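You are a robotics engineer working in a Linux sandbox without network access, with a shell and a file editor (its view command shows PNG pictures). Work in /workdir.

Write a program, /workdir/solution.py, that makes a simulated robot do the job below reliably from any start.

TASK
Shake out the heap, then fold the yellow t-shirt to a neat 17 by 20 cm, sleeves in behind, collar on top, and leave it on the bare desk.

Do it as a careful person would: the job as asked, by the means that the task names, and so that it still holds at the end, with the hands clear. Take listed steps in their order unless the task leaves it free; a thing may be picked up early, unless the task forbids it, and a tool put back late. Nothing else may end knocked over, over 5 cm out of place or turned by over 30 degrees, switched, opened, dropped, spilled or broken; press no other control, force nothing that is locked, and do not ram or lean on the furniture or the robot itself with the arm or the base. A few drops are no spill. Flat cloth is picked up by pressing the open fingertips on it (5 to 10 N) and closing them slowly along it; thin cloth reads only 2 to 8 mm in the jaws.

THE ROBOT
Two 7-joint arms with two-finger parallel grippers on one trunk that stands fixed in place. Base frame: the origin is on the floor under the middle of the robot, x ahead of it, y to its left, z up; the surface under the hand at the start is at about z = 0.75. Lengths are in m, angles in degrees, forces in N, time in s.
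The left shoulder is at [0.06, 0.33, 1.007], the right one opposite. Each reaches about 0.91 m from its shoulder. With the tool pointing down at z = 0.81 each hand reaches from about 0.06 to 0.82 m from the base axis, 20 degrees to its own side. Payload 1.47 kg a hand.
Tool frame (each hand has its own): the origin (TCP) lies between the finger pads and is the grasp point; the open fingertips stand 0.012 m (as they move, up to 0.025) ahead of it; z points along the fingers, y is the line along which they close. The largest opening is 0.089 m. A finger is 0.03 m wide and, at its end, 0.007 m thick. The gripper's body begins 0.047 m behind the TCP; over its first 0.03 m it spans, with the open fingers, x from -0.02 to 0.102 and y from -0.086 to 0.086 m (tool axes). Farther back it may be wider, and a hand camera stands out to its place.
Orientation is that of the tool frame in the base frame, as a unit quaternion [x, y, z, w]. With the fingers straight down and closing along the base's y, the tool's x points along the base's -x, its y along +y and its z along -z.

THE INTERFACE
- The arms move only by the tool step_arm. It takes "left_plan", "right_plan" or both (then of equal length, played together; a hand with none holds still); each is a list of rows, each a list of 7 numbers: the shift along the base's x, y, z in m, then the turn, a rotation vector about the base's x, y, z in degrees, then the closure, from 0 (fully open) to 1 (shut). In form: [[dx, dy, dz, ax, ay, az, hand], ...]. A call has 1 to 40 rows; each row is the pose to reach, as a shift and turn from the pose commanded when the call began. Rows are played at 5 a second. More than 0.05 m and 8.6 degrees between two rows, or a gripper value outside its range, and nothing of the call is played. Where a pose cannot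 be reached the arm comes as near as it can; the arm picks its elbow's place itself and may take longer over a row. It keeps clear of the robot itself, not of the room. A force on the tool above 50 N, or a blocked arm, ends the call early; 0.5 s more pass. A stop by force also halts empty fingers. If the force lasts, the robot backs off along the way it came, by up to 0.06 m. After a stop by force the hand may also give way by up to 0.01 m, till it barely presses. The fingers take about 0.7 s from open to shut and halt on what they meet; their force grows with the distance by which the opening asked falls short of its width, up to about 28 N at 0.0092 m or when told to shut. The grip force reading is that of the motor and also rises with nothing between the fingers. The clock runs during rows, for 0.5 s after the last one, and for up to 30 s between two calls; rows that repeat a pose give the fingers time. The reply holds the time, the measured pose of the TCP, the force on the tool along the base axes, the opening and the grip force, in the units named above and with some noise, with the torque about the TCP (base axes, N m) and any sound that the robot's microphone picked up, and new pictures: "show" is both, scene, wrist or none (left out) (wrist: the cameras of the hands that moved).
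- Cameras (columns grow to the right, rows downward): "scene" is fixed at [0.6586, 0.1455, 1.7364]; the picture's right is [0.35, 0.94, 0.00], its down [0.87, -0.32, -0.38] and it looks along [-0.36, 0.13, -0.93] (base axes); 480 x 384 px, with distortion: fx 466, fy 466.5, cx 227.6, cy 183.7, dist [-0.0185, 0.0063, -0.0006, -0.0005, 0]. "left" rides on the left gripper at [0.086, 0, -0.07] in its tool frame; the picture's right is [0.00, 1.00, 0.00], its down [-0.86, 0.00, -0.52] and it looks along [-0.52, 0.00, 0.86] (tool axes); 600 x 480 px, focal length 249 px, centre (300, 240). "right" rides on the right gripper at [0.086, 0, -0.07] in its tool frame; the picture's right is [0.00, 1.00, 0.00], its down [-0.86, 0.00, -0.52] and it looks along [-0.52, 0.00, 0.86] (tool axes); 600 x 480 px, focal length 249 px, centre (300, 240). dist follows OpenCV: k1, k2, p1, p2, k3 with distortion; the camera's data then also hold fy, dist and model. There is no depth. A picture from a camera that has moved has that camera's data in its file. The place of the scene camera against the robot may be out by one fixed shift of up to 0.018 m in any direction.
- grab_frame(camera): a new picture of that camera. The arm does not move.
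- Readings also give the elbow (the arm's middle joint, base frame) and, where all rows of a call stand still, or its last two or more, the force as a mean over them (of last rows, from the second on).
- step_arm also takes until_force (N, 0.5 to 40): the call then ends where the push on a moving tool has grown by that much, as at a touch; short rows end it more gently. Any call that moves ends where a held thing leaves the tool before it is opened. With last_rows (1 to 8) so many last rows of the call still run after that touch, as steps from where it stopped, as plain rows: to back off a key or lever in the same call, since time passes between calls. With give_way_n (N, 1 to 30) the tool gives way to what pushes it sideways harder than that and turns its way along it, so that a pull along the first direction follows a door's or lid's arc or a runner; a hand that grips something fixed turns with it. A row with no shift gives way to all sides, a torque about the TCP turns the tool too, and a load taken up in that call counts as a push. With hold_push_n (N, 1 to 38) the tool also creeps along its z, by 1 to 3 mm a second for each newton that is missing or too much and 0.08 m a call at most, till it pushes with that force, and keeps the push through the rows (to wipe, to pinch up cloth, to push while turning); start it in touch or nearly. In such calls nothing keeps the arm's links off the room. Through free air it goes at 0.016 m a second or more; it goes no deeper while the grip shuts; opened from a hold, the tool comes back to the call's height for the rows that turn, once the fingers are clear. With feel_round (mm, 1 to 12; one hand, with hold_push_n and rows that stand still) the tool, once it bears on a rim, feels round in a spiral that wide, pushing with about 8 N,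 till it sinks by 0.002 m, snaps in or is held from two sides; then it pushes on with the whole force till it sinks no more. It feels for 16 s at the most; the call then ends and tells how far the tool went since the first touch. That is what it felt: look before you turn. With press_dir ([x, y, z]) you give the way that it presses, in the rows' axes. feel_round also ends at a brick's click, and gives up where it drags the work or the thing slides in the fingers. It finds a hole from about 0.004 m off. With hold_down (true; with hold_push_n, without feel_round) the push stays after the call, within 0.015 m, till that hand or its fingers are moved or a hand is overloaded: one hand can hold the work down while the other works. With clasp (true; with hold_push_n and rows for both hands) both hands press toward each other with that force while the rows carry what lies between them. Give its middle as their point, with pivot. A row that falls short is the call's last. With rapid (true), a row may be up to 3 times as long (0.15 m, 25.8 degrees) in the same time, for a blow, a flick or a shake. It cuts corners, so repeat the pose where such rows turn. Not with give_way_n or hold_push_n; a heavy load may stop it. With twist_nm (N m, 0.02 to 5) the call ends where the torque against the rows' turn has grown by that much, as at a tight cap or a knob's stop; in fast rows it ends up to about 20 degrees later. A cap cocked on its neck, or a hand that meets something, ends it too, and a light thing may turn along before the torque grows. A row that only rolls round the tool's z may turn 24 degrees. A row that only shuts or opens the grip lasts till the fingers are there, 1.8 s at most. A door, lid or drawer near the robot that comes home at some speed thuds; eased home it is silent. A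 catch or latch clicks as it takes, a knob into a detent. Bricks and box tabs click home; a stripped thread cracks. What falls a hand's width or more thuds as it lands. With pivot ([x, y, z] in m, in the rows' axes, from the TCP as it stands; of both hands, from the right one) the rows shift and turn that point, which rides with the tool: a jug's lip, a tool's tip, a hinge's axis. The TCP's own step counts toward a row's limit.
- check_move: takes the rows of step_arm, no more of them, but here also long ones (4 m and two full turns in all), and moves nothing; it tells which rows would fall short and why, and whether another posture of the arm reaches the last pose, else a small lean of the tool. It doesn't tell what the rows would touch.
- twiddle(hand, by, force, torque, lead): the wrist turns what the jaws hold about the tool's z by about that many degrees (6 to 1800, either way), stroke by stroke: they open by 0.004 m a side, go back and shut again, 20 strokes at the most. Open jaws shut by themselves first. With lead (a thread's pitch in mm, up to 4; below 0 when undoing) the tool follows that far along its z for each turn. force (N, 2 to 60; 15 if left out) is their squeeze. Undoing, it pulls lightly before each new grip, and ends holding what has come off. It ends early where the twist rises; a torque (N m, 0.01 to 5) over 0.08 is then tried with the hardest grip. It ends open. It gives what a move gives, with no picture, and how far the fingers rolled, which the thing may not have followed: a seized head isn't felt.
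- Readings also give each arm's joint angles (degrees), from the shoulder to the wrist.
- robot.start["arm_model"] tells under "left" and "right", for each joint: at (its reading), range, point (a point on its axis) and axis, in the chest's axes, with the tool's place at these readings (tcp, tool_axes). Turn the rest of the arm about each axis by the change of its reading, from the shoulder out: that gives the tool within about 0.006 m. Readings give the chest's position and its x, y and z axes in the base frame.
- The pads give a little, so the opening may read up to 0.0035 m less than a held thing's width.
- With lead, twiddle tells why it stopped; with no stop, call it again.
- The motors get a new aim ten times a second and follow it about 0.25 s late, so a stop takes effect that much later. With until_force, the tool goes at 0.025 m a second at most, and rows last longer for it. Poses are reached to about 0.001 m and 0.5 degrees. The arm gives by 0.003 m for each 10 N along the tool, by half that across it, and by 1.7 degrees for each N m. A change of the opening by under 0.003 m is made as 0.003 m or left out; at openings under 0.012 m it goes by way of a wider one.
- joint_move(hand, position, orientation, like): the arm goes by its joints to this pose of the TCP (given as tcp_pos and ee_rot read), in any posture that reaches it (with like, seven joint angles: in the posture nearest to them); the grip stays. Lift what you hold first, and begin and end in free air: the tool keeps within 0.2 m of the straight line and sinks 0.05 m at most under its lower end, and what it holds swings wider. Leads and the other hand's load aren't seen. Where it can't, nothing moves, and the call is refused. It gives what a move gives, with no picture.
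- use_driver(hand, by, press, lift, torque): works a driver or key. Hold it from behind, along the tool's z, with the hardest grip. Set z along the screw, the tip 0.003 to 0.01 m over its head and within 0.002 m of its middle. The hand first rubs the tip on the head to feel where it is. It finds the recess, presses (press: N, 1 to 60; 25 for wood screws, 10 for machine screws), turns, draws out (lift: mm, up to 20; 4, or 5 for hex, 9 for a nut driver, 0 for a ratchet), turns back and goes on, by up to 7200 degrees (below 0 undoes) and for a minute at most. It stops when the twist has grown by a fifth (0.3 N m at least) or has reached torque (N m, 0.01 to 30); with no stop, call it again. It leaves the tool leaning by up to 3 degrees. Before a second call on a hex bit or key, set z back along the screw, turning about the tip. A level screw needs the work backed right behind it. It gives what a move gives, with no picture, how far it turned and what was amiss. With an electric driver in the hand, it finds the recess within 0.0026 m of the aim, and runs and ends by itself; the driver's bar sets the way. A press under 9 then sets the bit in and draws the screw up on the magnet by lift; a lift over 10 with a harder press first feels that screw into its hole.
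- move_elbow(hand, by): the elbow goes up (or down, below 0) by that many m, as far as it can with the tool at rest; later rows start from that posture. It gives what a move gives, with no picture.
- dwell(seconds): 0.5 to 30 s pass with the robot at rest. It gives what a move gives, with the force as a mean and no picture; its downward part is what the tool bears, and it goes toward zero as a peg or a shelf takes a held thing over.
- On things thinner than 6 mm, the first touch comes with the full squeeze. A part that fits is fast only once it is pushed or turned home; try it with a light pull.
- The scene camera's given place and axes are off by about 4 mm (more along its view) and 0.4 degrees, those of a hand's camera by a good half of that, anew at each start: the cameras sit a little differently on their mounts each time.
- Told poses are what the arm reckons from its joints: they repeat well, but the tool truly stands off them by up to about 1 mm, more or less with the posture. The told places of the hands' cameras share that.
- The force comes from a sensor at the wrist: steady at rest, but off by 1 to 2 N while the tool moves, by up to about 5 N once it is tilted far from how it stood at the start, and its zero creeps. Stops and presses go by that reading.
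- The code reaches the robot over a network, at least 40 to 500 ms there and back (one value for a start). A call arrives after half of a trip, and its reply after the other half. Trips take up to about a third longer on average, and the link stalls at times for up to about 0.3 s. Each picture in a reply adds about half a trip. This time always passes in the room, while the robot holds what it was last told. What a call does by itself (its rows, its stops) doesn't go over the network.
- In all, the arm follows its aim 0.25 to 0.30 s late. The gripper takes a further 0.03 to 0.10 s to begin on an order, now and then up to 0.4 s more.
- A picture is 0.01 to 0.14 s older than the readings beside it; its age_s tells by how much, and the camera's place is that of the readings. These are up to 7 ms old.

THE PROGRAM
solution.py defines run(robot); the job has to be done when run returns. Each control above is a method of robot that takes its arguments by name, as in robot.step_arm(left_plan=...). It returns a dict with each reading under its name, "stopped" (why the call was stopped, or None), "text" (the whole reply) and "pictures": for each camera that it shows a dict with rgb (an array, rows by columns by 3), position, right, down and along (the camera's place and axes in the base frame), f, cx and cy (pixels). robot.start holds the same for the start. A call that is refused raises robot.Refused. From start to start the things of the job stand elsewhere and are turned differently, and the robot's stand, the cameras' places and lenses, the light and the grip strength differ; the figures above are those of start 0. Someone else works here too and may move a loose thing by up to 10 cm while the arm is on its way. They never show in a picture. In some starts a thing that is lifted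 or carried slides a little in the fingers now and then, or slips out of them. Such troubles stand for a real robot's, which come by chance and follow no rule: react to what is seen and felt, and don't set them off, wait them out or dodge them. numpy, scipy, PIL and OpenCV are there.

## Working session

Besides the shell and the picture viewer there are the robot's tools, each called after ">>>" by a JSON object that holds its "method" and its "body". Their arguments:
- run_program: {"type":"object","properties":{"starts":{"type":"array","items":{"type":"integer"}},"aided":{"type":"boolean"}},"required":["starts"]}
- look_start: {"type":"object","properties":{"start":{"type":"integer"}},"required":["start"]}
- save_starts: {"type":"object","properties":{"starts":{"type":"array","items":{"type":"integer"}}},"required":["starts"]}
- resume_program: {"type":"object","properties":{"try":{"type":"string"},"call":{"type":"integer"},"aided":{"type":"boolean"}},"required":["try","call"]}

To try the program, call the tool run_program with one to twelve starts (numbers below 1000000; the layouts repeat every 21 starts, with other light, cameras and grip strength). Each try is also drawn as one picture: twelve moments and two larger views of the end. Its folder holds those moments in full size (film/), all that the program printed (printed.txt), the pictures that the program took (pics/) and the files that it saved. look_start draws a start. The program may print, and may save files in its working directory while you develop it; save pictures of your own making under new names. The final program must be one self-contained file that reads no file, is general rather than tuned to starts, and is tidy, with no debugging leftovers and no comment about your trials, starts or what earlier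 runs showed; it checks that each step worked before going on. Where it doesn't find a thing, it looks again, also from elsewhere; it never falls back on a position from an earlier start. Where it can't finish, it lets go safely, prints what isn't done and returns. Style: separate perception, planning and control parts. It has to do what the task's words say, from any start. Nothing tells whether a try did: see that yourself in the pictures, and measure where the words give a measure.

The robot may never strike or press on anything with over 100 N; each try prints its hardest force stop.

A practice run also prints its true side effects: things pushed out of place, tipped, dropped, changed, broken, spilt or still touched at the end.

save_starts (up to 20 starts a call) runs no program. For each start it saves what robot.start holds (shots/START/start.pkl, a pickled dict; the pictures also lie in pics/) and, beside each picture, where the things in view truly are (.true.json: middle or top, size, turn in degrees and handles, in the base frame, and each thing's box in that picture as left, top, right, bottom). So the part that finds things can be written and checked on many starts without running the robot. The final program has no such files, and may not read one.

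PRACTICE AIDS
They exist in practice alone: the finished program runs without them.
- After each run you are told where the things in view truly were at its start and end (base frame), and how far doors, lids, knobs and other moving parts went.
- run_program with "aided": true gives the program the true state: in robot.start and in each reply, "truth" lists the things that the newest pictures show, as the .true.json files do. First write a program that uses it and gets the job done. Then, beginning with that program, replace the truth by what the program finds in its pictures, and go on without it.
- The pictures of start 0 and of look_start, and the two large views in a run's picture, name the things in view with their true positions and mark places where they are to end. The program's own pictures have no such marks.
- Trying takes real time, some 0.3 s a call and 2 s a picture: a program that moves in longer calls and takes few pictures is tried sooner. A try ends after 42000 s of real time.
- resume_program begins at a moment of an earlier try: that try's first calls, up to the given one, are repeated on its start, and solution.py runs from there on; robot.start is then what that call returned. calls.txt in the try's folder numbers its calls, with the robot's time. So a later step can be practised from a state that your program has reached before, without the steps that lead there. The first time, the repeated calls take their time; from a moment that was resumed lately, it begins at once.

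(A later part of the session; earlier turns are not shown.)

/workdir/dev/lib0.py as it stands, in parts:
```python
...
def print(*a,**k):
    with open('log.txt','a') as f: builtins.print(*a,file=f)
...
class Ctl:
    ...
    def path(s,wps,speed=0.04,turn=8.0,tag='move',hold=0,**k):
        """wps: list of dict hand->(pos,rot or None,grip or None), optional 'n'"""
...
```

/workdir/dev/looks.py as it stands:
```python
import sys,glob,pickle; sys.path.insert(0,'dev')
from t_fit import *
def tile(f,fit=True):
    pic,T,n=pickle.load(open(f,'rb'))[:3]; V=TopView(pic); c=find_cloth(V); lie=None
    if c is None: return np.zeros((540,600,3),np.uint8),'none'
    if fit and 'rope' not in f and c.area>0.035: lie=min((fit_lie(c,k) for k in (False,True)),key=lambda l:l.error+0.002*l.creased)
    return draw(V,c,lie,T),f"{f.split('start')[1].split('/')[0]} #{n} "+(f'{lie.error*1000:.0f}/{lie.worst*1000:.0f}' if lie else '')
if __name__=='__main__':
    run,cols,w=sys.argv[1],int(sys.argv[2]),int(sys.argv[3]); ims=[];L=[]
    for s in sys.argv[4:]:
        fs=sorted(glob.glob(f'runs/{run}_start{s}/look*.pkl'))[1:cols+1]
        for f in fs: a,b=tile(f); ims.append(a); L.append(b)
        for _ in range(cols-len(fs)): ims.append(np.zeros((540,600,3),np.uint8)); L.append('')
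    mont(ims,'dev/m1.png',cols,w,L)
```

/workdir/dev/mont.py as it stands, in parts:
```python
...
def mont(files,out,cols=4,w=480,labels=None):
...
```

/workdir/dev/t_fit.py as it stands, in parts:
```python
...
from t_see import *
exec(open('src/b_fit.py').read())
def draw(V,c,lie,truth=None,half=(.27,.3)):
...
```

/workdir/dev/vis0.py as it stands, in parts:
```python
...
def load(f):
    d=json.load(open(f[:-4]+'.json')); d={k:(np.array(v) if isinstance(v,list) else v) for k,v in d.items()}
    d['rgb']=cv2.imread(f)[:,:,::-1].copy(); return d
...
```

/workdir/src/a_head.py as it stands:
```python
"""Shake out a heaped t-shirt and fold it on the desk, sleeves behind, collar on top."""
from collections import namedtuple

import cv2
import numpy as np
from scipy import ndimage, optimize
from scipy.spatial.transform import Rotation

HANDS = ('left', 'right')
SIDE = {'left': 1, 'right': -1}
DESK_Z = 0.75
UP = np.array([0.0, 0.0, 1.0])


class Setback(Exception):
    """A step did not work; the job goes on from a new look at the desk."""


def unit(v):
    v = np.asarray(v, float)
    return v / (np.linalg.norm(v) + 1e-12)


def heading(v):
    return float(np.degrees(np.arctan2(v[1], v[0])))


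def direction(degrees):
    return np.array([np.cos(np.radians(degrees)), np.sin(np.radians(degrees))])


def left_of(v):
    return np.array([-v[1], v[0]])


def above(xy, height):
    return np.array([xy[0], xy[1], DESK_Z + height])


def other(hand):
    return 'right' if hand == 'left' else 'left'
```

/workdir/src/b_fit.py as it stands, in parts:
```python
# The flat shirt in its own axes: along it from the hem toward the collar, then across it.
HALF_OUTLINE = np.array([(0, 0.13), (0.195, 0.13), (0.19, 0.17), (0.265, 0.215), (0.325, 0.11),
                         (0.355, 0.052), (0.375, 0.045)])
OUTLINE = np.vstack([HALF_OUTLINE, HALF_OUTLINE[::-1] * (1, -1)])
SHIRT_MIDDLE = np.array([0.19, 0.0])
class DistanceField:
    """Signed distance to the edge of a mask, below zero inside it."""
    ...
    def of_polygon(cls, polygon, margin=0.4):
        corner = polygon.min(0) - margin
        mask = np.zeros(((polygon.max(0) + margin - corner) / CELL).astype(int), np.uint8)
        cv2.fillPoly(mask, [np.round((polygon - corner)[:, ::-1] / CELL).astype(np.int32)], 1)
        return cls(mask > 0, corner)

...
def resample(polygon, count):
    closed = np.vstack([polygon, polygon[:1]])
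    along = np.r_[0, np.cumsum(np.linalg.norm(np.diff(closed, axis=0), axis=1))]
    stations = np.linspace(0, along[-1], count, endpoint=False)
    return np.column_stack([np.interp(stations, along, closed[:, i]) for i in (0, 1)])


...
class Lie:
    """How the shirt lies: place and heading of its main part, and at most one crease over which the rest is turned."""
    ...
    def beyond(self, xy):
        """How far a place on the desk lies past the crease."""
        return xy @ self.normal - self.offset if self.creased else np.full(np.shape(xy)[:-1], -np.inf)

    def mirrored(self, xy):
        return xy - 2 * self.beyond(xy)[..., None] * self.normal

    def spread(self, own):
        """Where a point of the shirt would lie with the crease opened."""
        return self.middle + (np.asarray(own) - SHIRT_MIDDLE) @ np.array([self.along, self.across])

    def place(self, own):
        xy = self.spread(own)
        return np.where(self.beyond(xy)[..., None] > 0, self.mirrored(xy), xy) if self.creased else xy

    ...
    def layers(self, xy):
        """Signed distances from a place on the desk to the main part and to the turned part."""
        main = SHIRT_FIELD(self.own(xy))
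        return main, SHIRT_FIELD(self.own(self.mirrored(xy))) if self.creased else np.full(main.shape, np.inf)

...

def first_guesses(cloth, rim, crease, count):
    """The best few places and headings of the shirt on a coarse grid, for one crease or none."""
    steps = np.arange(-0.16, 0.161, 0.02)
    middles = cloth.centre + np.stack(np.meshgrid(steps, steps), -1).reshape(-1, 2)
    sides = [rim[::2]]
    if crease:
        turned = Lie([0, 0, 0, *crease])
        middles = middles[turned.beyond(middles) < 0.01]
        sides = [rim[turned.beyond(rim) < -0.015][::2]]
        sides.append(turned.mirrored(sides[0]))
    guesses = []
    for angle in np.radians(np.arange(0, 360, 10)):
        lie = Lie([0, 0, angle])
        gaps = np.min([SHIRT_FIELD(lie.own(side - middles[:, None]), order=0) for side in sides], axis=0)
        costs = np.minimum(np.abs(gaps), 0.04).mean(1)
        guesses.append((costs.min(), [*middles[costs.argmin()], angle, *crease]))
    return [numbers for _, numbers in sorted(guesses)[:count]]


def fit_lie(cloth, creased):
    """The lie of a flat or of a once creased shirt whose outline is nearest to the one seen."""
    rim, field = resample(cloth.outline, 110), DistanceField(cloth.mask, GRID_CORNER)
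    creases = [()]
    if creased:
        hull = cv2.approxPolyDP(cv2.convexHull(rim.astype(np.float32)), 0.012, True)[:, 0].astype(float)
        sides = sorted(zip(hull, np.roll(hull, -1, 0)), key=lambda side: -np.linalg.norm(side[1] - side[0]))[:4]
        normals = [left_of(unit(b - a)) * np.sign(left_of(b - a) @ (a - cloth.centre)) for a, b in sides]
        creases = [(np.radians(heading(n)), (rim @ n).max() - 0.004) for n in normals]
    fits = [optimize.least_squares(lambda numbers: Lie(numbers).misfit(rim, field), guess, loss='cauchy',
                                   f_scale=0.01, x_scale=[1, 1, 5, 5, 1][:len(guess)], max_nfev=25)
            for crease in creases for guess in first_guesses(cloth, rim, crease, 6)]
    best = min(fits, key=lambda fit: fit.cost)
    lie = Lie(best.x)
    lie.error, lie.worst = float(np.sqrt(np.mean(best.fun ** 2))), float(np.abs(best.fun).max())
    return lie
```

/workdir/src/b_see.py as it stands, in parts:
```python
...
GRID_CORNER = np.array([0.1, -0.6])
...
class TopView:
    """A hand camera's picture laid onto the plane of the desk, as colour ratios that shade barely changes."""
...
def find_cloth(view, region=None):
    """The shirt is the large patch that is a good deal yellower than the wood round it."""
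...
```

View /workdir/start0/pics/000_scene.png

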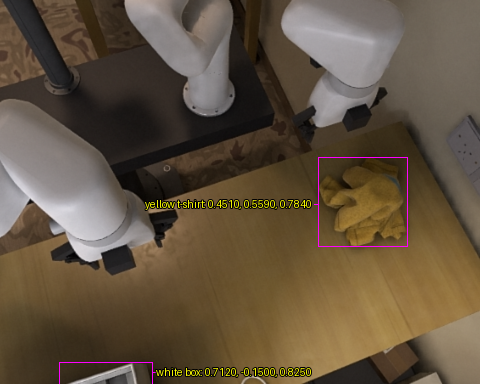

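```bash
cd /workdir; python3 dev/looks.py 010 7 270 276 299 323 346 368 && python3 -c "
import pickle
p=pickle.load(open('runs/010_start276/look08_state.pkl','rb')); print(p[1])"; cat shots/0/pics/000_scene.true.json | head -c 2500
```

```text
{'name': 'yellow t-shirt', 'centre': [0.474, 0.024, 0.761], 'corners': [[0.512, -0.165, 0.756], [0.523, 0.166, 0.78], [0.405, 0.185, 0.758], [0.423, -0.197, 0.759]], 'top_z': 0.787, 'own_corners': [[0.423, -0.197, 0.759], [0.526, -0.1, 0.753], [0.516, 0.098, 0.762], [0.63, 0.028, 0.76]], 'lies_open': 0.42, 'neck': [0.489, 0.179, 0.759]}
{"time_s": 0.0, "things": [{"name": "bare desk", "top": [0.515, 0.094, 0.75], "size": [1.26, 0.426], "yaw": -90.0}, {"name": "yellow t-shirt", "centre": [0.451, 0.559, 0.784], "corners": [[0.539, 0.618, 0.753], [0.4, 0.667, 0.758], [0.375, 0.484, 0.759], [0.524, 0.486, 0.765]], "top_z": 0.866, "own_corners": [[0.359, 0.514, 0.753], [0.451, 0.524, 0.751], [0.529, 0.497, 0.754], [0.404, 0.649, 0.751]], "lies_open": 0.23, "neck": [0.539, 0.612, 0.761], "box": [318, 157, 407, 246]}, {"name": "white box", "centre": [0.712, -0.15, 0.825], "size": [0.314, 0.234, 0.15], "yaw": -93.0, "tilt": 0, "foot_top_z": [0.75, 0.9], "box": [59, 362, 152, 387]}]}
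```

View /workdir/dev/m1.png

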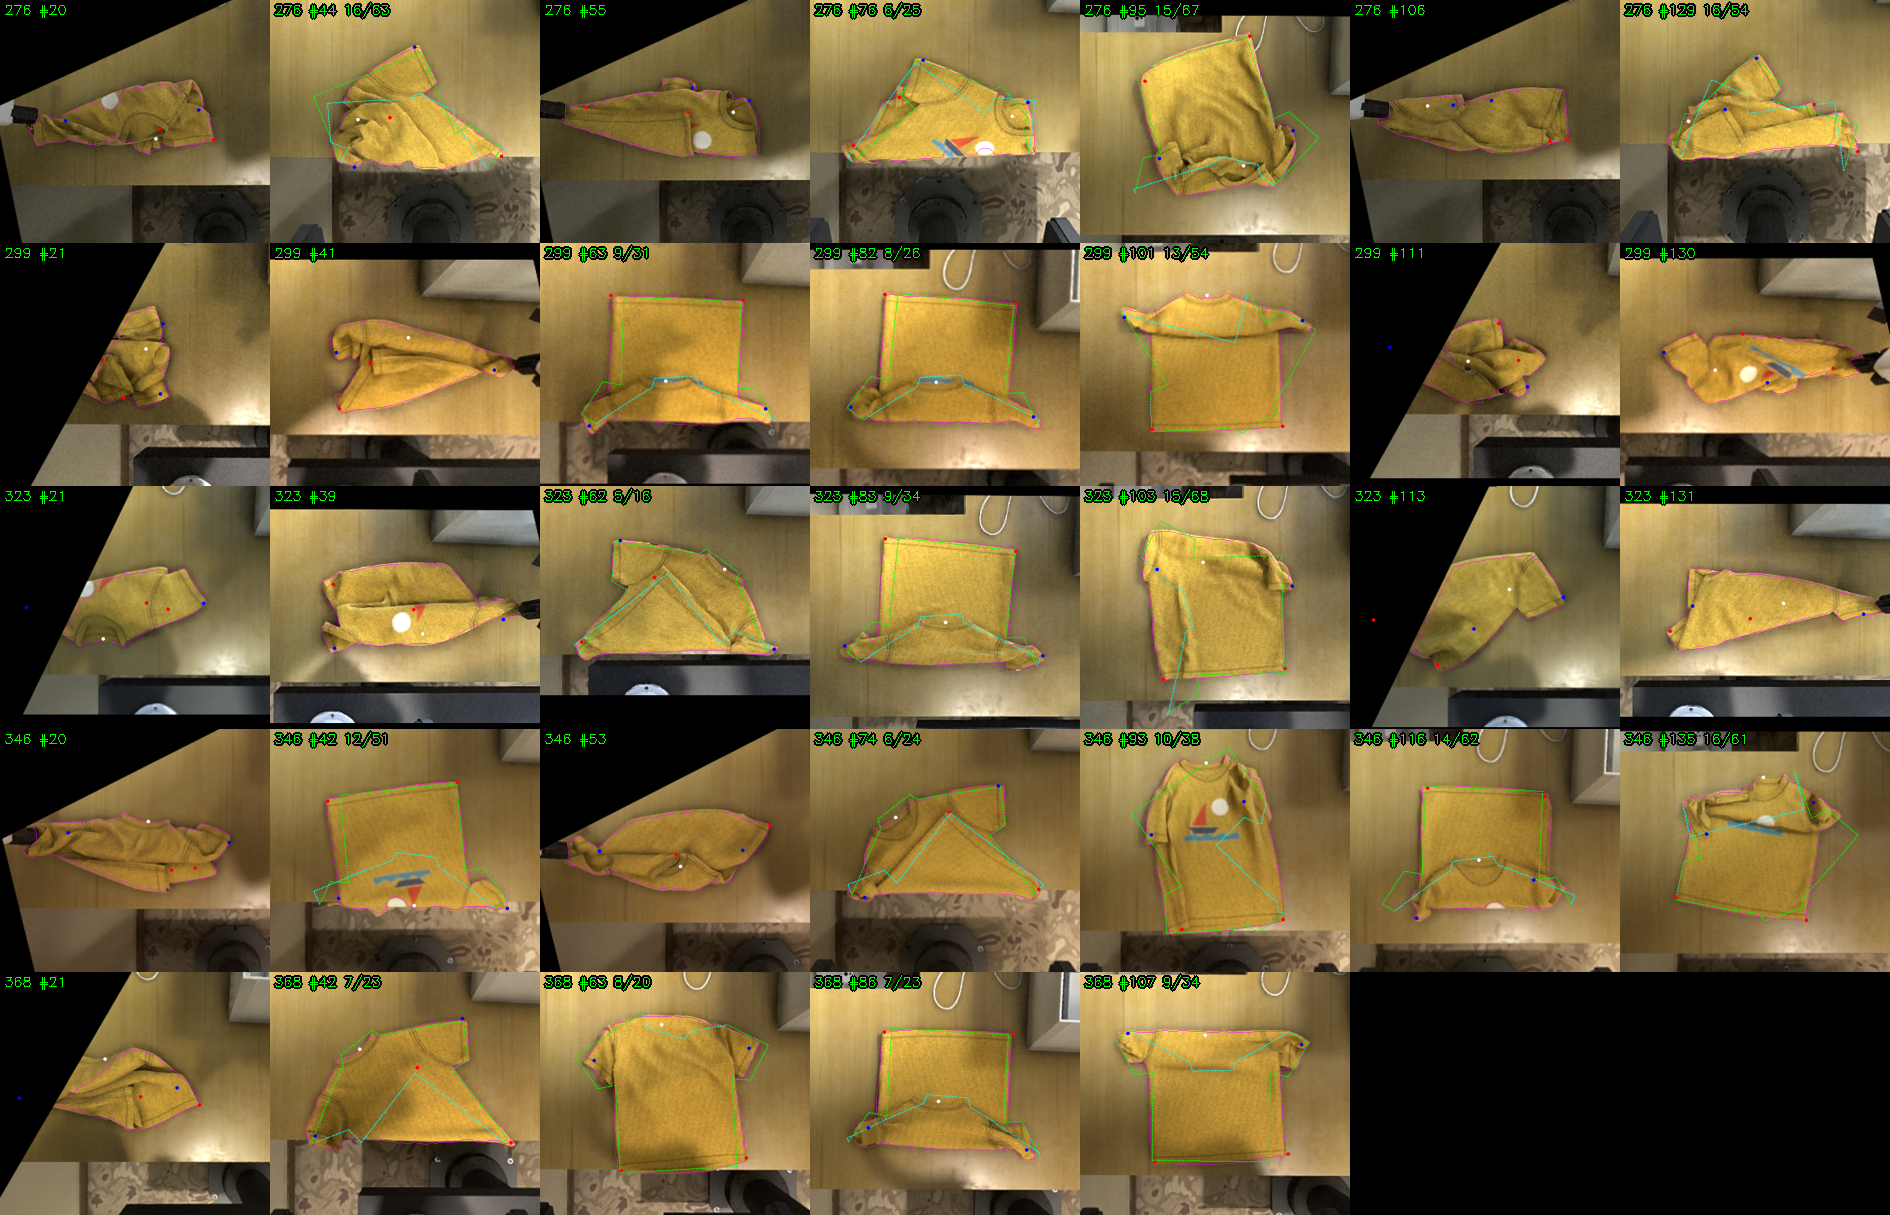

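```bash
cd /workdir; ls runs/006_start22 runs/007_start22; cat runs/006_start22/calls.txt | head -40; cat runs/007_start22/calls.txt | tail -20; cat dev/fake.py dev/t_fake.py dev/mont.py; sed -n 1,25p dev/t_see.py
```

```text
runs/006_start22:
calls.txt
film.png
log.txt
printed.txt
solution.py

runs/007_start22:
calls.txt
film.png
log.txt
printed.txt
solution.py
1 4.2 s joint_move
2 8.6 s joint_move
3 8.8 s grab_frame
4 9.3 s grab_frame
5 13.2 s step_arm
6 14.8 s step_arm
7 18.0 s step_arm
8 22.4 s step_arm
9 24.8 s step_arm
10 25.4 s grab_frame
11 31.1 s step_arm
12 32.5 s step_arm
13 35.9 s step_arm
14 38.8 s step_arm
15 40.7 s step_arm
16 42.3 s step_arm
17 50.5 s step_arm
18 54.2 s step_arm
19 56.6 s step_arm
20 63.0 s step_arm
21 64.8 s step_arm
22 68.4 s step_arm
22 68.4 s step_arm
23 70.8 s step_arm
24 73.8 s step_arm
25 75.4 s step_arm
26 83.4 s step_arm
27 85.4 s step_arm
28 87.2 s step_arm
29 89.7 s step_arm
30 92.6 s step_arm
31 94.1 s step_arm
32 97.1 s step_arm
33 99.9 s step_arm
34 101.7 s step_arm
35 103.9 s step_arm
36 106.8 s step_arm
37 108.4 s step_arm
38 111.4 s step_arm
39 113.8 s step_arm
40 115.6 s step_arm
41 118.1 s step_arm
"""kinematic stand-in for the robot with a painted desk, to catch slips of the pen and reach faults"""
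import pickle,numpy as np,cv2,sys,os
from scipy.spatial.transform import Rotation as Rot
sys.path.insert(0,'/workdir'); sys.path.insert(0,'/workdir/dev')
import solution as S
CEN={0:(.515,.094),1:(.515,-.106),3:(.665,-.156),5:(.465,.244),7:(.615,.094),8:(.415,.194),10:(.715,-.106),11:(.515,.294),13:(.565,.144),14:(.515,-.006),15:(.565,-.056),17:(.665,-.056),18:(.565,-.106)}
class Fake:
    class Refused(Exception): pass
    def __init__(s,n):
        s.start=pickle.load(open(f'/workdir/shots/{n}/start.pkl','rb')); s.r=dict(s.start); s.c=np.array(CEN[n]); s.M={h:S.ArmModel(s.start,h) for h in S.HANDS}
        s.poly=s.c+(-.06,.46)+.08*np.array([S.direction(a)*(1+.3*(i%2)) for i,a in enumerate(range(0,360,36))]); s.faults=[]; s.neck=[0,0,0]; s.ink=None
    def _set(s,h,p,R,g=None):
        s.r[h+'_tcp_pos']=list(p); s.r[h+'_ee_rot']=list(R.as_quat())
        if g is not None: s.r[h+'_gripper_width']=max(.003,.089*(1-g))
    def _out(s,stop=None):
        s.r=dict(s.r,stopped=stop,text='',truth=[dict(name='yellow t-shirt',neck=s.neck,own_corners=[[0,0,0]]*4)]); return dict(s.r)
    def _q(s,h):
        class P: tcp=np.array(s.r[h+'_tcp_pos']); rotation=Rot.from_quat(s.r[h+'_ee_rot'])
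        q=s.M[h].posture(P); t=s.M[h].forward(np.radians(q))[0]; s.r[h+'_joint angles']=list(q); return np.linalg.norm(t-P.tcp)
    def joint_move(s,hand,position,orientation,like): s._set(hand,position,Rot.from_quat(orientation)); s._q(hand); s.r['time_s']+=4.3; return s._out()
    def dwell(s,seconds): s.r['time_s']+=seconds; return s._out()
    def step_arm(s,rapid=False,**k):
        for h in S.HANDS:
            rows=k.get(h+'_plan')
            if not rows: continue
            assert 1<=len(rows)<=40; n=len(rows); R=np.array(rows); m=3 if rapid else 1
            a=np.vstack([np.zeros(3),R[:,:3]]); Q=Rot.from_rotvec(np.vstack([np.zeros(3),R[:,3:6]]),degrees=True)
            assert np.linalg.norm(np.diff(a,axis=0),axis=1).max()<=.05*m+1e-9,('step',np.linalg.norm(np.diff(a,axis=0),axis=1).max())
            assert np.degrees((Q[1:]*Q[:-1].inv()).magnitude()).max()<=8.6*m,'turn'
            p0,R0=np.array(s.r[h+'_tcp_pos']),Rot.from_quat(s.r[h+'_ee_rot'])
            for i in sorted({*range(1,n,4),n}):
                s._set(h,p0+a[i],Q[i]*R0,R[i-1,6]); e=s._q(h)
                if e>.004 and abs(Rot.from_quat(s.r[h+'_ee_rot']).apply([1,0,0])[0]+1)>.01: s.faults.append((h,(p0+a[i]).round(2),round(e,3)))
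        s.r['time_s']+=.2*n+.8
        return s._out('touch' if 'until_force' in k else None)
    def grab_frame(s,camera):
        R=Rot.from_quat(s.r[camera+'_ee_rot']); p=dict(position=s.r[camera+'_tcp_pos']+R.apply([.086,0,-.07]),right=R.apply([0,1,0]),down=R.apply([-.857,0,-.515]),along=R.apply([-.515,0,.857]),f=249.,cx=300.,cy=240.)
        im=np.full((480,600,3),(120,110,100),np.uint8)
        def poly(P,c):
            u,v=S.pixel_of(p,np.c_[P,np.full(len(P),.752)]); cv2.fillPoly(im,[np.clip(np.c_[u,v],-2e4,2e4).astype(np.int32)],c)
        def rect(a,b,c,d,col): poly(s.c+np.array([(a,c),(b,c),(b,d),(a,d)]),col)
        rect(-.223,.223,-.63,.64,(170,140,85)); rect(.077,.31,-.4,-.087,(200,200,200)); rect(-.2,0,-.6,-.41,(80,110,160)); poly(s.poly,(180,140,55))
        if s.ink is not None: poly(s.ink,(60,120,170))
        p['rgb']=im; return dict(s._out(),pictures={camera:p})
import sys,os,time; sys.path.insert(0,'/workdir/dev')
from fake import *
os.makedirs('/tmp/f/000_start1',exist_ok=True); os.chdir('/tmp/f/000_start1'); open('log.txt','w')
for n in (1,3,5,8,10,11):
    F=Fake(n); R=S.Spy(F); J=S.Job(R); J.tried=[]; t=time.time(); S.log('=====',n)
    J.survey(); D=J.desk; c=J.look(np.array([(D.near+D.far)/2,D.left-0.3]))
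    look=J.look
    def look2(xy,*a,**k):
        if k.get('tag')=='rope': F.poly=xy+np.array([(-.05,-.06),(.05,-.06),(.05,.06),(-.05,.06)])
        return look(xy,*a,**k)
    J.look=look2; J.var['minturn']=1
    xy=J.open_out(c)
    for way in (1,-1):
        lie=S.Lie([*xy,0 if way<0 else np.pi]); F.poly=lie.place(S.OUTLINE); c=J.look(xy); xy=J.by_shoulders(lie,c,0.11,way)
    print(n,round(F.r['time_s']),round(time.time()-t,1),F.faults[:6],len(F.faults))
import sys,cv2,numpy as np
def mont(files,out,cols=4,w=480,labels=None):
    ims=[]
    for i,f in enumerate(files):
        im=cv2.imread(f) if isinstance(f,str) else f
        im=cv2.resize(im,(w,int(im.shape[0]*w/im.shape[1])),interpolation=cv2.INTER_AREA if w<im.shape[1] else cv2.INTER_CUBIC)
        t=labels[i] if labels else (f[-28:] if isinstance(f,str) else str(i))
        cv2.putText(im,t,(4,14),0,0.45,(0,0,0),3);cv2.putText(im,t,(4,14),0,0.45,(0,255,0),1)
        ims.append(im)
    h=max(i.shape[0] for i in ims)
    ims=[cv2.copyMakeBorder(i,0,h-i.shape[0],0,0,cv2.BORDER_CONSTANT) for i in ims]
    while len(ims)%cols: ims.append(np.zeros_like(ims[0]))
    cv2.imwrite(out,np.vstack([np.hstack(ims[i:i+cols]) for i in range(0,len(ims),cols)]))
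if __name__=='__main__':
    mont(sys.argv[4:],sys.argv[1],int(sys.argv[2]),int(sys.argv[3]))
import sys,glob,time; sys.path.insert(0,'dev')
from vis0 import load; from mont import mont
exec(open('src/a_head.py').read()+open('src/b_see.py').read())
def show(view,masks,box=None):
    im=view.rgb[:,:,::-1].astype(np.float32); im=np.clip(im*235/np.percentile(im,99.7),0,255).astype(np.uint8).copy()
    for m,c in masks:
        cs,_=cv2.findContours(m.astype(np.uint8),cv2.RETR_LIST,cv2.CHAIN_APPROX_NONE); cv2.drawContours(im,cs,-1,c,1)
    if box is not None:
        a,b=to_cell(box[0]).astype(int),to_cell(box[1]).astype(int); im=im[max(0,a[0]):b[0],max(0,a[1]):b[1]]
    return im[::-1,::-1].copy()
if __name__=='__main__':
  ims=[];L=[]
  for s in [0,3,5,7,8,10,11,13,14,15,17,20]:
    fs=sorted(glob.glob(f'runs/009_start{s}/pics/*left.png'))[1:]
    V=[TopView(load(f)) for f in fs]; c=find_cloth(V[0])
    e=find_edges(V,c); print(s,*find_cloth.dbg,[x and round(x,3) for x in e],end='')
    x,y=c.centre
    for a in ((0,-1,(y-.3,y+.1)),(0,1,(y-.2,y+.1)),(1,1,(x-.1,x+.25))):
        first_edge(V,c,*a); print('  ',np.round(first_edge.dbg,3),end='')
    print()
    ims.append(show(V[0],[(c.mask,(255,0,255))],(c.centre-[.14,.18],c.centre+[.14,.18]))); L.append(str(s))
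  for s in [211, 253, 295, 337, 379, 421]:
   for f in [sorted(glob.glob(f'runs/008_start{s}/pics/*left.png'))[i] for i in (1,3)]:
    V=TopView(load(f)); c=find_cloth(V)
    if c is None: print(f,'none'); continue
```

View /workdir/runs/007_start22/film.png

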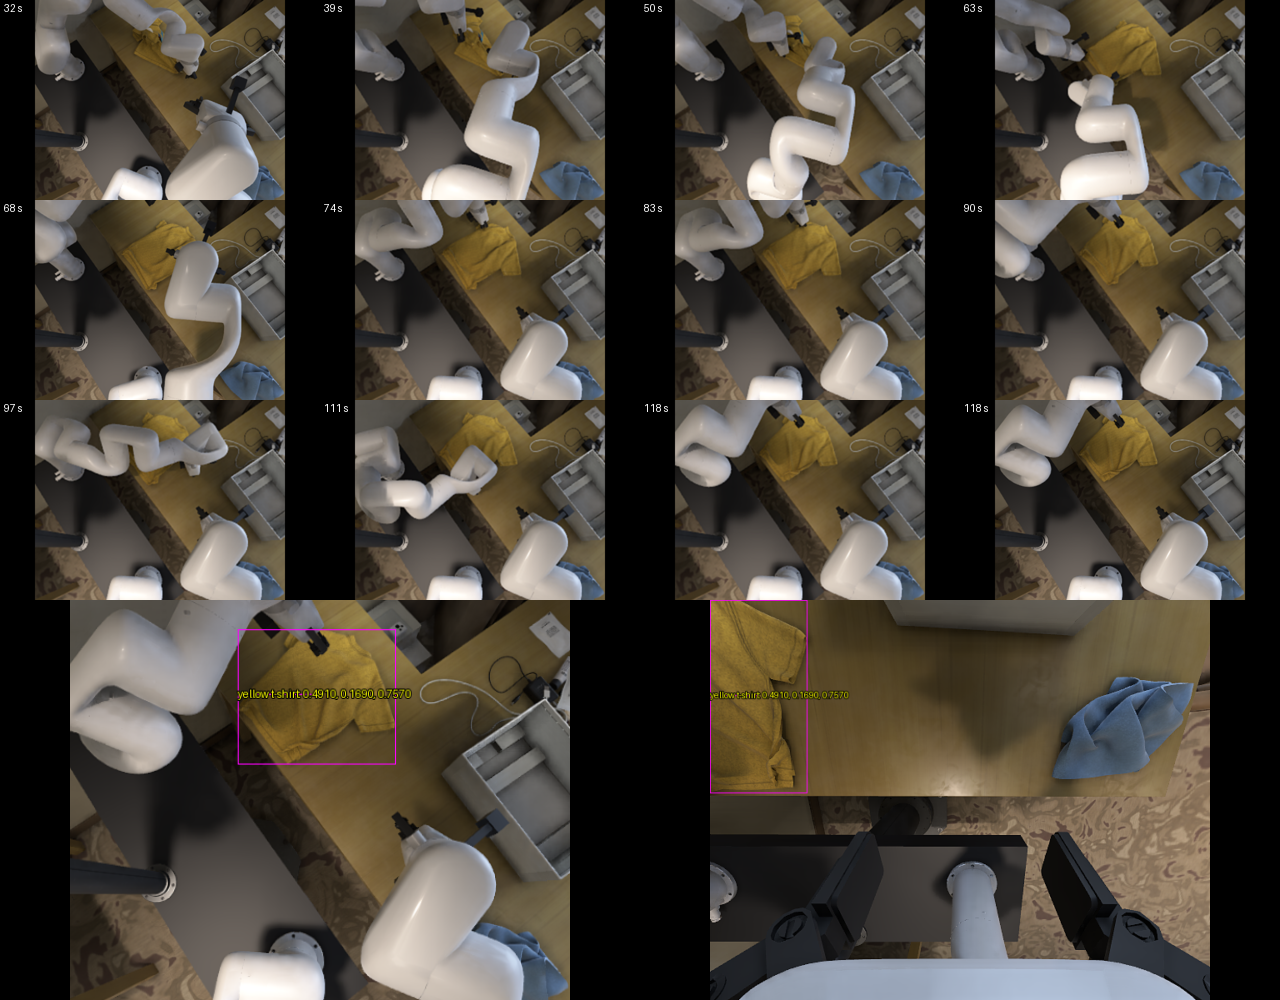

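```bash
cd /workdir; cat > dev/t_model.py <<'E'
import sys,glob,pickle; sys.path.insert(0,'dev')
from t_fit import *
from looks import tile
ims=[];L=[]
for f in sorted(glob.glob('runs/010_*/look*state.pkl')):
    pic,T,n=pickle.load(open(f,'rb')); 
    if T is None or T['lies_open']<0.55: continue
    V=TopView(pic); c=find_cloth(V)
    if c is None or c.area>0.15: continue
    o=np.array(T['own_corners'])[:,:2]; N=np.array(T['neck'][:2])
    print(f[13:30],n,T['lies_open'],'area %.4f'%c.area,'AB %.3f CD %.3f'%(np.linalg.norm(o[0]-o[1]),np.linalg.norm(o[2]-o[3])),'N-hem %.3f'%np.linalg.norm(N-(o[0]+o[1])/2),'top',T['top_z'])
E
python3 dev/t_model.py
```

```text
t253/look04_state 56 0.56 area 0.0684 AB 0.230 CD 0.414 N-hem 0.184 top 0.785
t253/look05_state 74 0.7 area 0.0862 AB 0.255 CD 0.269 N-hem 0.261 top 0.782
t253/look07_state 106 0.6 area 0.0724 AB 0.255 CD 0.416 N-hem 0.245 top 0.771
t276/look06_state 95 0.71 area 0.0875 AB 0.254 CD 0.303 N-hem 0.260 top 0.8
t299/look04_state 63 0.72 area 0.0880 AB 0.294 CD 0.393 N-hem 0.187 top 0.777
t299/look05_state 82 0.72 area 0.0884 AB 0.294 CD 0.406 N-hem 0.188 top 0.787
t299/look06_state 101 0.74 area 0.0880 AB 0.291 CD 0.397 N-hem 0.295 top 0.784
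t323/look04_state 62 0.62 area 0.0751 AB 0.217 CD 0.419 N-hem 0.253 top 0.772
t323/look05_state 83 0.71 area 0.0872 AB 0.291 CD 0.441 N-hem 0.172 top 0.781
t323/look06_state 103 0.73 area 0.0907 AB 0.270 CD 0.302 N-hem 0.253 top 0.783
t323/look09_state 151 0.66 area 0.0799 AB 0.254 CD 0.448 N-hem 0.244 top 0.773
t346/look03_state 42 0.72 area 0.0822 AB 0.291 CD 0.375 N-hem 0.258 top 0.769
t346/look05_state 74 0.57 area 0.0698 AB 0.264 CD 0.388 N-hem 0.229 top 0.78
t346/look06_state 93 0.78 area 0.0955 AB 0.225 CD 0.219 N-hem 0.363 top 0.781
t346/look07_state 116 0.65 area 0.0802 AB 0.262 CD 0.274 N-hem 0.152 top 0.792
t346/look08_state 135 0.69 area 0.0844 AB 0.293 CD 0.247 N-hem 0.298 top 0.795
t368/look03_state 42 0.7 area 0.0842 AB 0.267 CD 0.417 N-hem 0.263 top 0.777
t368/look04_state 63 0.84 area 0.1028 AB 0.280 CD 0.345 N-hem 0.314 top 0.78
t368/look05_state 86 0.68 area 0.0829 AB 0.285 CD 0.356 N-hem 0.154 top 0.788
t368/look06_state 107 0.78 area 0.0950 AB 0.296 CD 0.387 N-hem 0.275 top 0.775
t393/look04_state 59 0.58 area 0.0708 AB 0.255 CD 0.439 N-hem 0.199 top 0.787
t393/look05_state 79 0.76 area 0.0943 AB 0.275 CD 0.382 N-hem 0.248 top 0.779
t393/look06_state 100 0.66 area 0.0812 AB 0.284 CD 0.407 N-hem 0.148 top 0.785
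t399/look04_state 62 0.66 area 0.0837 AB 0.261 CD 0.445 N-hem 0.257 top 0.77
t399/look05_state 84 0.76 area 0.0923 AB 0.295 CD 0.429 N-hem 0.201 top 0.774
t399/look09_state 155 0.6 area 0.0749 AB 0.263 CD 0.358 N-hem 0.282 top 0.773
t434/look05_state 62 0.64 area 0.0793 AB 0.263 CD 0.445 N-hem 0.252 top 0.778
t434/look06_state 81 0.7 area 0.0845 AB 0.195 CD 0.292 N-hem 0.233 top 0.779
t448/look03_state 39 0.69 area 0.0838 AB 0.273 CD 0.444 N-hem 0.272 top 0.767
t448/look04_state 58 0.74 area 0.0913 AB 0.275 CD 0.288 N-hem 0.251 top 0.786
t448/look06_state 87 0.58 area 0.0703 AB 0.267 CD 0.356 N-hem 0.264 top 0.779
t448/look07_state 97 0.57 area 0.0666 AB 0.276 CD 0.356 N-hem 0.261 top 0.779
t448/look08_state 116 0.88 area 0.1072 AB 0.253 CD 0.398 N-hem 0.348 top 0.782
t480/look04_state 64 0.65 area 0.0781 AB 0.265 CD 0.436 N-hem 0.256 top 0.775
t480/look05_state 84 0.68 area 0.0832 AB 0.287 CD 0.363 N-hem 0.158 top 0.784
t480/look06_state 104 0.83 area 0.0999 AB 0.295 CD 0.364 N-hem 0.306 top 0.78
t480/look07_state 125 0.66 area 0.0788 AB 0.161 CD 0.271 N-hem 0.235 top 0.8
t500/look04_state 59 0.66 area 0.0782 AB 0.280 CD 0.429 N-hem 0.130 top 0.777
t500/look05_state 79 0.69 area 0.0825 AB 0.289 CD 0.412 N-hem 0.142 top 0.779
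t500/look06_state 89 0.7 area 0.0828 AB 0.290 CD 0.413 N-hem 0.147 top 0.79
t500/look07_state 105 0.88 area 0.1075 AB 0.295 CD 0.325 N-hem 0.362 top 0.779
t500/look10_state 153 0.65 area 0.0758 AB 0.261 CD 0.169 N-hem 0.360 top 0.773
```

```bash
cd /workdir; cat > dev/t_model.py <<'E'
import sys,glob,pickle; sys.path.insert(0,'dev')
import t_fit
from t_fit import *
sel=[(323,4),(346,5),(368,3),(393,4),(399,4),(434,5),(448,3),(480,4),(368,4),(448,8),(500,7),(480,6)]
C=[]
for s,k in sel:
    pic,T,n=pickle.load(open(f'runs/010_start{s}/look{k:02d}_state.pkl','rb')); V=TopView(pic); C.append((V,find_cloth(V),T))
def setm(H):
    t_fit.HALF_OUTLINE=H; O=t_fit.OUTLINE=np.vstack([H,H[::-1]*(1,-1)]); t_fit.SHIRT_FIELD=DistanceField.of_polygon(O); t_fit.SHIRT_RIM=resample(O,90)
H=np.array([(0,0.145),(0.2,0.143),(0.19,0.185),(0.28,0.225),(0.335,0.13),(0.36,0.055),(0.375,0.045)])
setm(H); ims=[];L=[]
own=[]
for V,c,T in C:
    lie=min((fit_lie(c,k) for k in (False,True)),key=lambda l:l.error+0.002*l.creased)
    ims.append(draw(V,c,lie,T)); L.append(f'{lie.error*1000:.1f}')
    P=c.outline[lie.beyond(c.outline)<-0.02]; a,b=lie.layers(P); own.append(np.where((a<b)[:,None],lie.own(P),lie.own(lie.mirrored(P)) if lie.creased else 0))
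mont(ims,'dev/m1.png',4,470,L)
im=np.full((900,700,3),255,np.uint8)
for i in range(0,42,2): cv2.line(im,(0,850-i*20),(700,850-i*20),(220,220,220) if i%10 else (150,150,150)); cv2.line(im,(50+i*20,0),(50+i*20,900),(220,220,220) if i%10 else (150,150,150))
for k,P in enumerate(own):
    for a,c in P: cv2.circle(im,(int(50+abs(c)*2000),int(850-a*2000)),1,(255,0,0) if k<8 else (0,160,0),-1)
cv2.polylines(im,[np.int32([(50+c*2000,850-a*2000) for a,c in H])],False,(0,0,255),2); cv2.imwrite('dev/m2.png',im)
E
python3 dev/t_model.py
```

```text
(no output)
```

View /workdir/dev/m1.png

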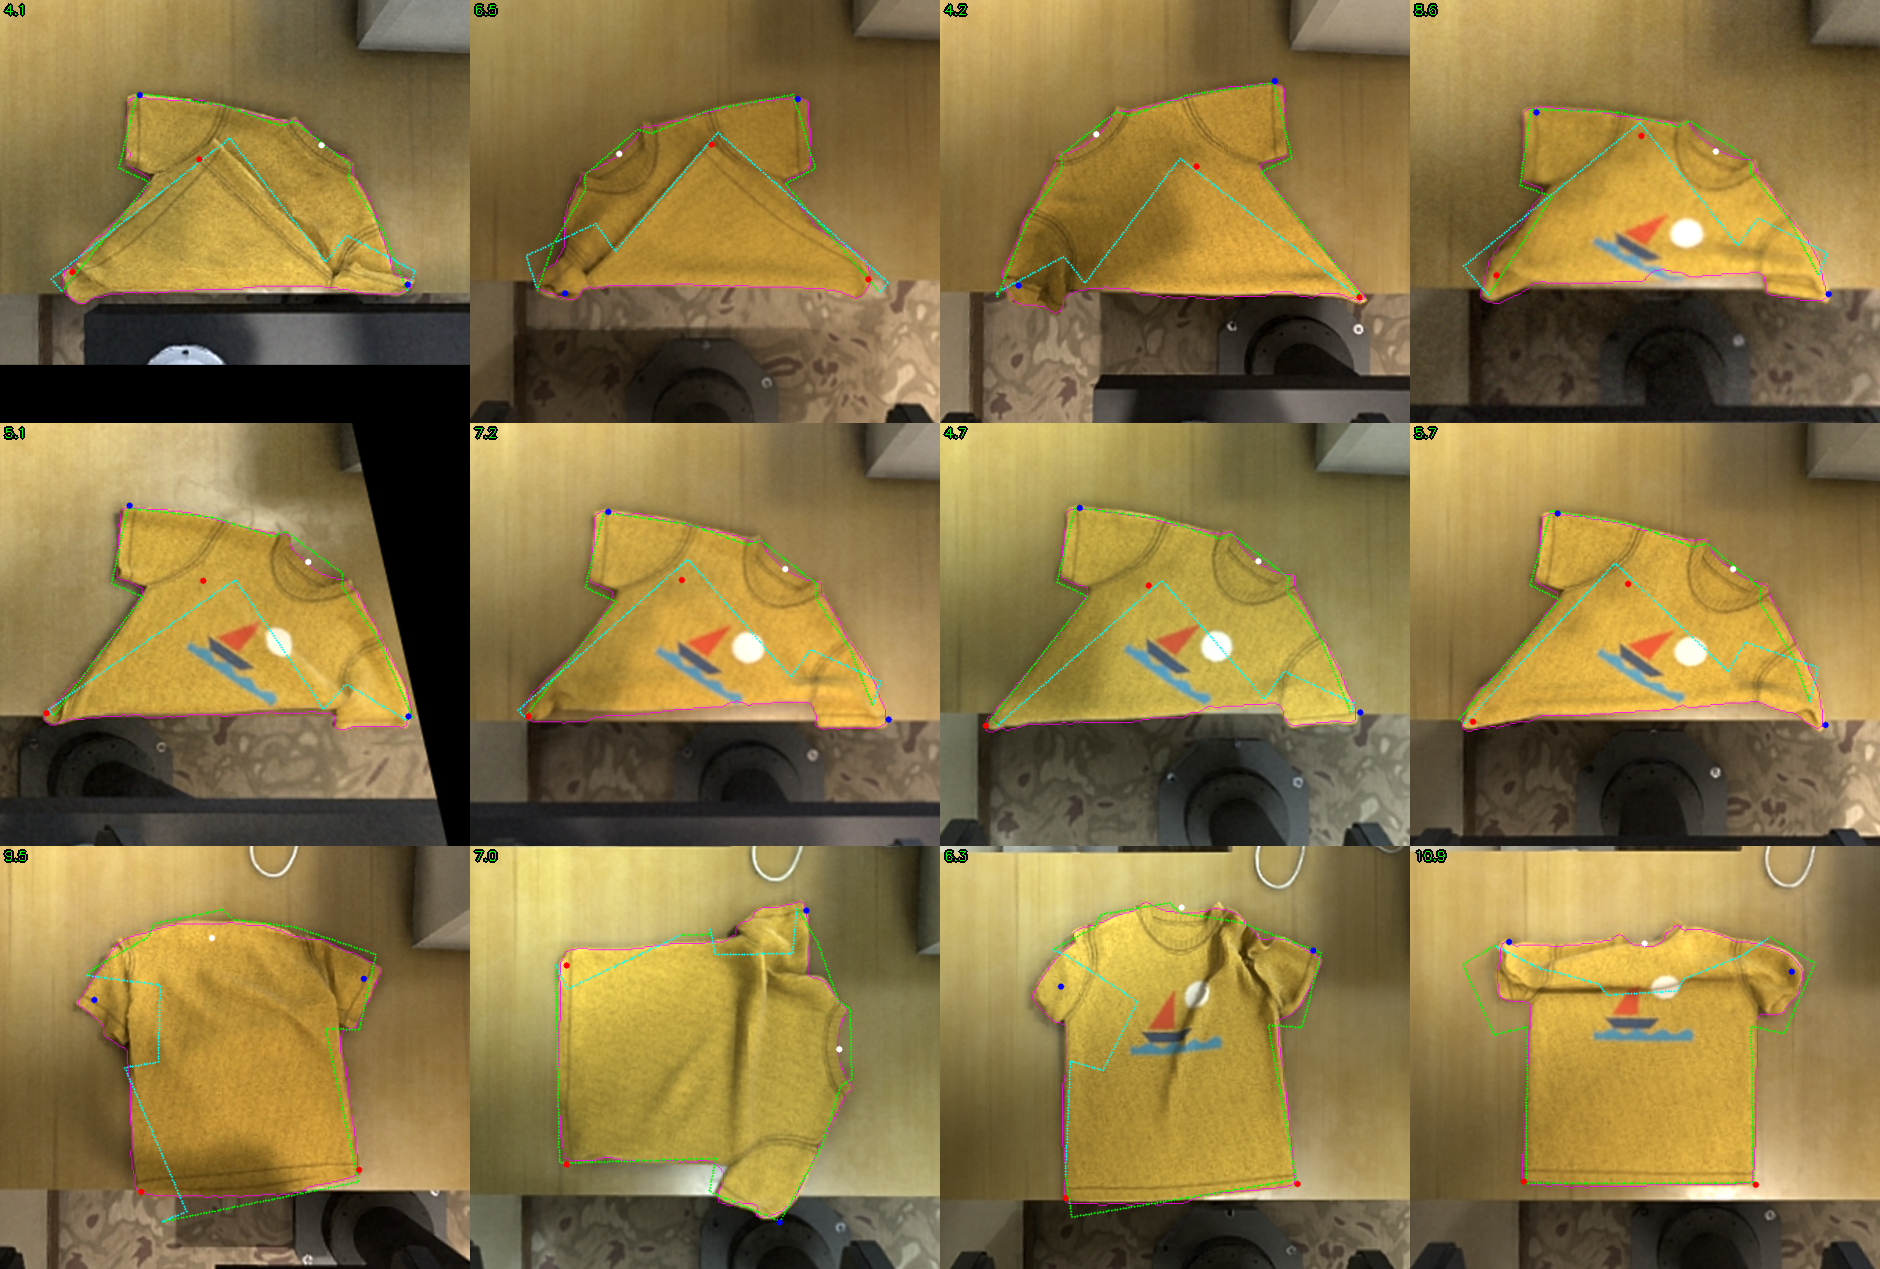

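View /workdir/dev/m2.png

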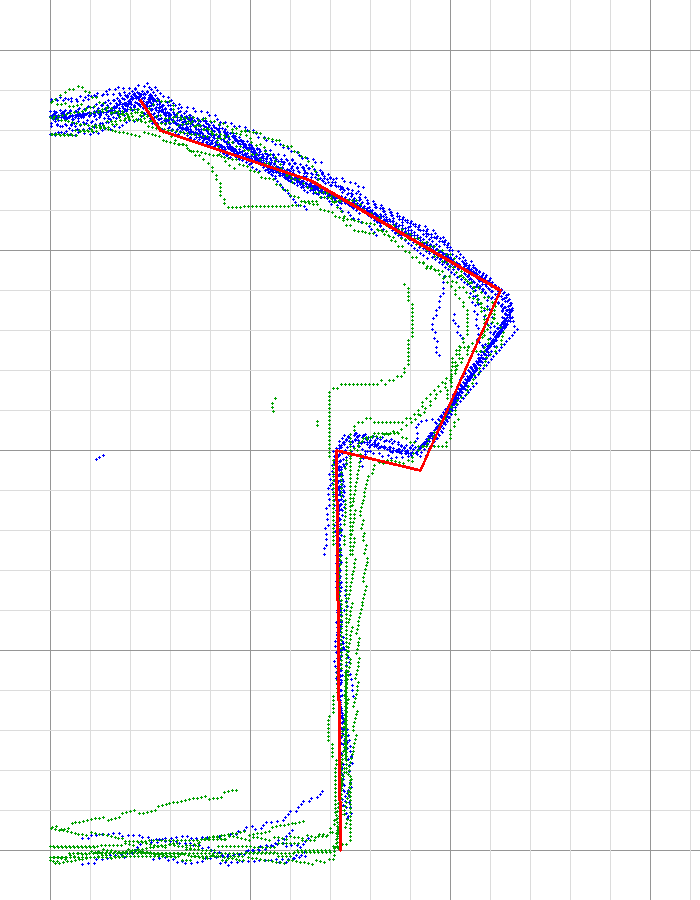

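```bash
cd /workdir; python3 - <<'E'
s=open('src/b_fit.py').read()
s=s.replace("""HALF_OUTLINE = np.array([(0, 0.13), (0.195, 0.13), (0.19, 0.17), (0.265, 0.215), (0.325, 0.11),
                         (0.355, 0.052), (0.375, 0.045)])""","""HALF_OUTLINE = np.array([(0, 0.146), (0.208, 0.145), (0.197, 0.184), (0.27, 0.232), (0.338, 0.125),
                         (0.378, 0.046), (0.366, 0.02)])""")
s+='''

def fit_hem(cloth, half_width=0.146, sides=0.16):
    """The lie whose hem and lower sides are nearest to the outline seen, whatever the rest of the shirt does."""
    field = DistanceField(cloth.mask, GRID_CORNER)
    side = np.column_stack([np.linspace(0.015, sides, 12), np.full(12, half_width)])
    hem = np.column_stack([np.zeros(16), np.linspace(0.015 - half_width, half_width - 0.015, 16)])
    template = np.vstack([side, hem, side * (1, -1)])
    guesses = []
    for angle in np.radians(np.arange(0, 360, 5)):
        lie = Lie([0, 0, angle])
        along, across = lie.own(cloth.outline).T
        lower = across[along < along.min() + 0.1]
        guess = [*lie.spread((along.min() + 0.004 + SHIRT_MIDDLE[0], (lower.min() + lower.max()) / 2)), angle]
        guesses.append((np.abs(field(Lie(guess).spread(template))).mean(), guess))
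    fits = [optimize.least_squares(lambda numbers: field(Lie(numbers).spread(template)), guess, loss='soft_l1',
                                   f_scale=0.004, x_scale=[1, 1, 5]) for _, guess in sorted(guesses)[:6]]
    return rated(min(fits, key=lambda fit: fit.cost))
'''
s=s.replace("""    best = min(fits, key=lambda fit: fit.cost)
    lie = Lie(best.x)
    lie.error, lie.worst = float(np.sqrt(np.mean(best.fun ** 2))), float(np.abs(best.fun).max())
    return lie
""","""    return rated(min(fits, key=lambda fit: fit.cost))
""").replace("""def first_guesses(""","""def rated(fit):
    lie = Lie(fit.x)
    lie.error, lie.worst = float(np.sqrt(np.mean(fit.fun ** 2))), float(np.abs(fit.fun).max())
    return lie


def first_guesses(""")
open('src/b_fit.py','w').write(s)
E
cat > dev/t_hem.py <<'E'
import sys,glob,pickle; sys.path.insert(0,'dev')
from t_fit import *
R=[]
for f in sorted(glob.glob(f'runs/{sys.argv[1]}_*/look*state.pkl')):
    pic,T,n=pickle.load(open(f,'rb'))[:3]; V=TopView(pic); c=find_cloth(V)
    if c is None or c.area>0.15 or c.area<0.045: continue
    h=fit_hem(c); o=np.array(T['own_corners'])[:2,:2]; P=h.spread([(0,.146),(0,-.146)])
    d=min(np.linalg.norm(P-o,axis=1).max(),np.linalg.norm(P[::-1]-o,axis=1).max())
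    l=fit_lie(c,True); o=np.array(T['own_corners'])[2:,:2]; P=l.place([(.27,.232),(.27,-.232)])
    d2=min(np.linalg.norm(P-o,axis=1).max(),np.linalg.norm(P[::-1]-o,axis=1).max())
    R.append((h.error*1e3,h.worst*1e3,d*1e3,l.error*1e3,l.worst*1e3,d2*1e3,c.area*1e3,f.split('start')[1][:10]))
for r in sorted(R): print('%4.1f %3.0f off %3.0f | %4.1f %3.0f off %3.0f | %3.0f %s'%r)
E
python3 dev/t_hem.py 010
```

```text
 0.9   3 off   2 |  3.8  23 off  48 |  83 500/look05
 1.1   3 off   3 |  4.0  26 off  51 |  83 500/look06
 1.2   3 off   3 |  7.6  26 off  50 |  88 299/look04
 1.3   2 off   3 |  4.9  24 off  33 |  88 299/look05
 1.4   3 off  10 |  6.5  39 off  80 |  83 480/look05
 1.4   3 off  18 |  7.8  38 off  54 |  94 393/look05
 1.4   3 off   9 |  4.6  21 off  33 |  87 323/look05
 1.7   3 off  10 | 14.1  77 off  84 |  82 346/look03
 1.7   4 off   8 |  9.9  35 off  43 |  88 299/look06
 1.8   8 off   6 |  4.7  22 off  27 |  78 500/look04
 2.0   4 off  13 |  6.4  35 off  54 |  81 393/look06
 2.1   7 off  11 | 16.7  52 off 110 |  84 346/look08
 2.2   7 off  22 | 14.8  75 off 117 |  80 346/look07
 2.2   7 off  17 | 15.8  72 off 108 |  91 323/look06
 2.3   8 off  14 |  5.1  27 off  71 |  83 368/look05
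 2.3   5 off   5 | 10.4  45 off  73 | 100 480/look06
 2.6   8 off   9 |  7.1  39 off  26 |  92 399/look05
 2.6   7 off  15 |  6.4  28 off 110 | 107 500/look07
 2.7   6 off  12 |  6.0  26 off  49 |  95 368/look06
 3.7   8 off  17 | 16.7  74 off 333 |  91 448/look04
 4.7  13 off  25 |  9.4  32 off  94 | 103 368/look04
 7.0  11 off  35 |  7.0  31 off  68 | 107 448/look08
 7.4  14 off 270 | 15.3  65 off 324 |  88 276/look06
 9.2  19 off 256 | 16.9  77 off 212 |  85 434/look06
 9.8  16 off  51 | 13.8  68 off  89 |  95 346/look06
10.1  23 off  50 | 26.2 115 off 204 |  61 399/look06
10.4  33 off  79 | 19.1  84 off 165 |  65 393/look07
12.4  37 off 290 | 18.0  88 off 195 |  79 480/look07
13.3  39 off 304 |  9.0  32 off  25 |  60 276/look05
13.8  47 off 314 | 16.4  56 off 121 |  86 253/look05
14.4  41 off 264 |  4.1  17 off  22 |  70 448/look06
14.5  41 off 268 |  4.7  20 off  29 |  67 448/look07
15.5  39 off 140 |  3.8  14 off  18 |  84 399/look04
15.5  45 off 299 |  3.4  14 off  19 |  75 399/look09
16.0  39 off 254 | 10.8  43 off  16 |  60 299/look09
16.3  42 off 278 |  6.6  36 off  79 |  70 346/look05
16.5  47 off 190 |  6.1  29 off  29 |  68 253/look04
16.6  42 off 250 |  4.3  22 off  40 |  72 253/look07
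16.7  44 off 238 |  8.2  29 off  63 |  71 393/look04
17.3  42 off 307 |  5.2  33 off  88 |  78 480/look04
18.1  47 off 237 |  4.5  21 off  32 |  75 323/look04
18.3  49 off 139 |  6.7  29 off  62 |  79 434/look05
18.7  44 off 341 | 21.8  77 off 161 |  59 276/look03
19.4  49 off 255 |  4.4  21 off  30 |  80 323/look09
19.4  69 off 352 | 22.8  80 off 196 |  50 276/look08
20.4  52 off 297 |  4.1  17 off  24 |  84 448/look03
20.7  54 off 287 |  3.6  21 off  31 |  84 368/look03
23.2  69 off  29 |  3.8  19 off  52 |  76 500/look10
```

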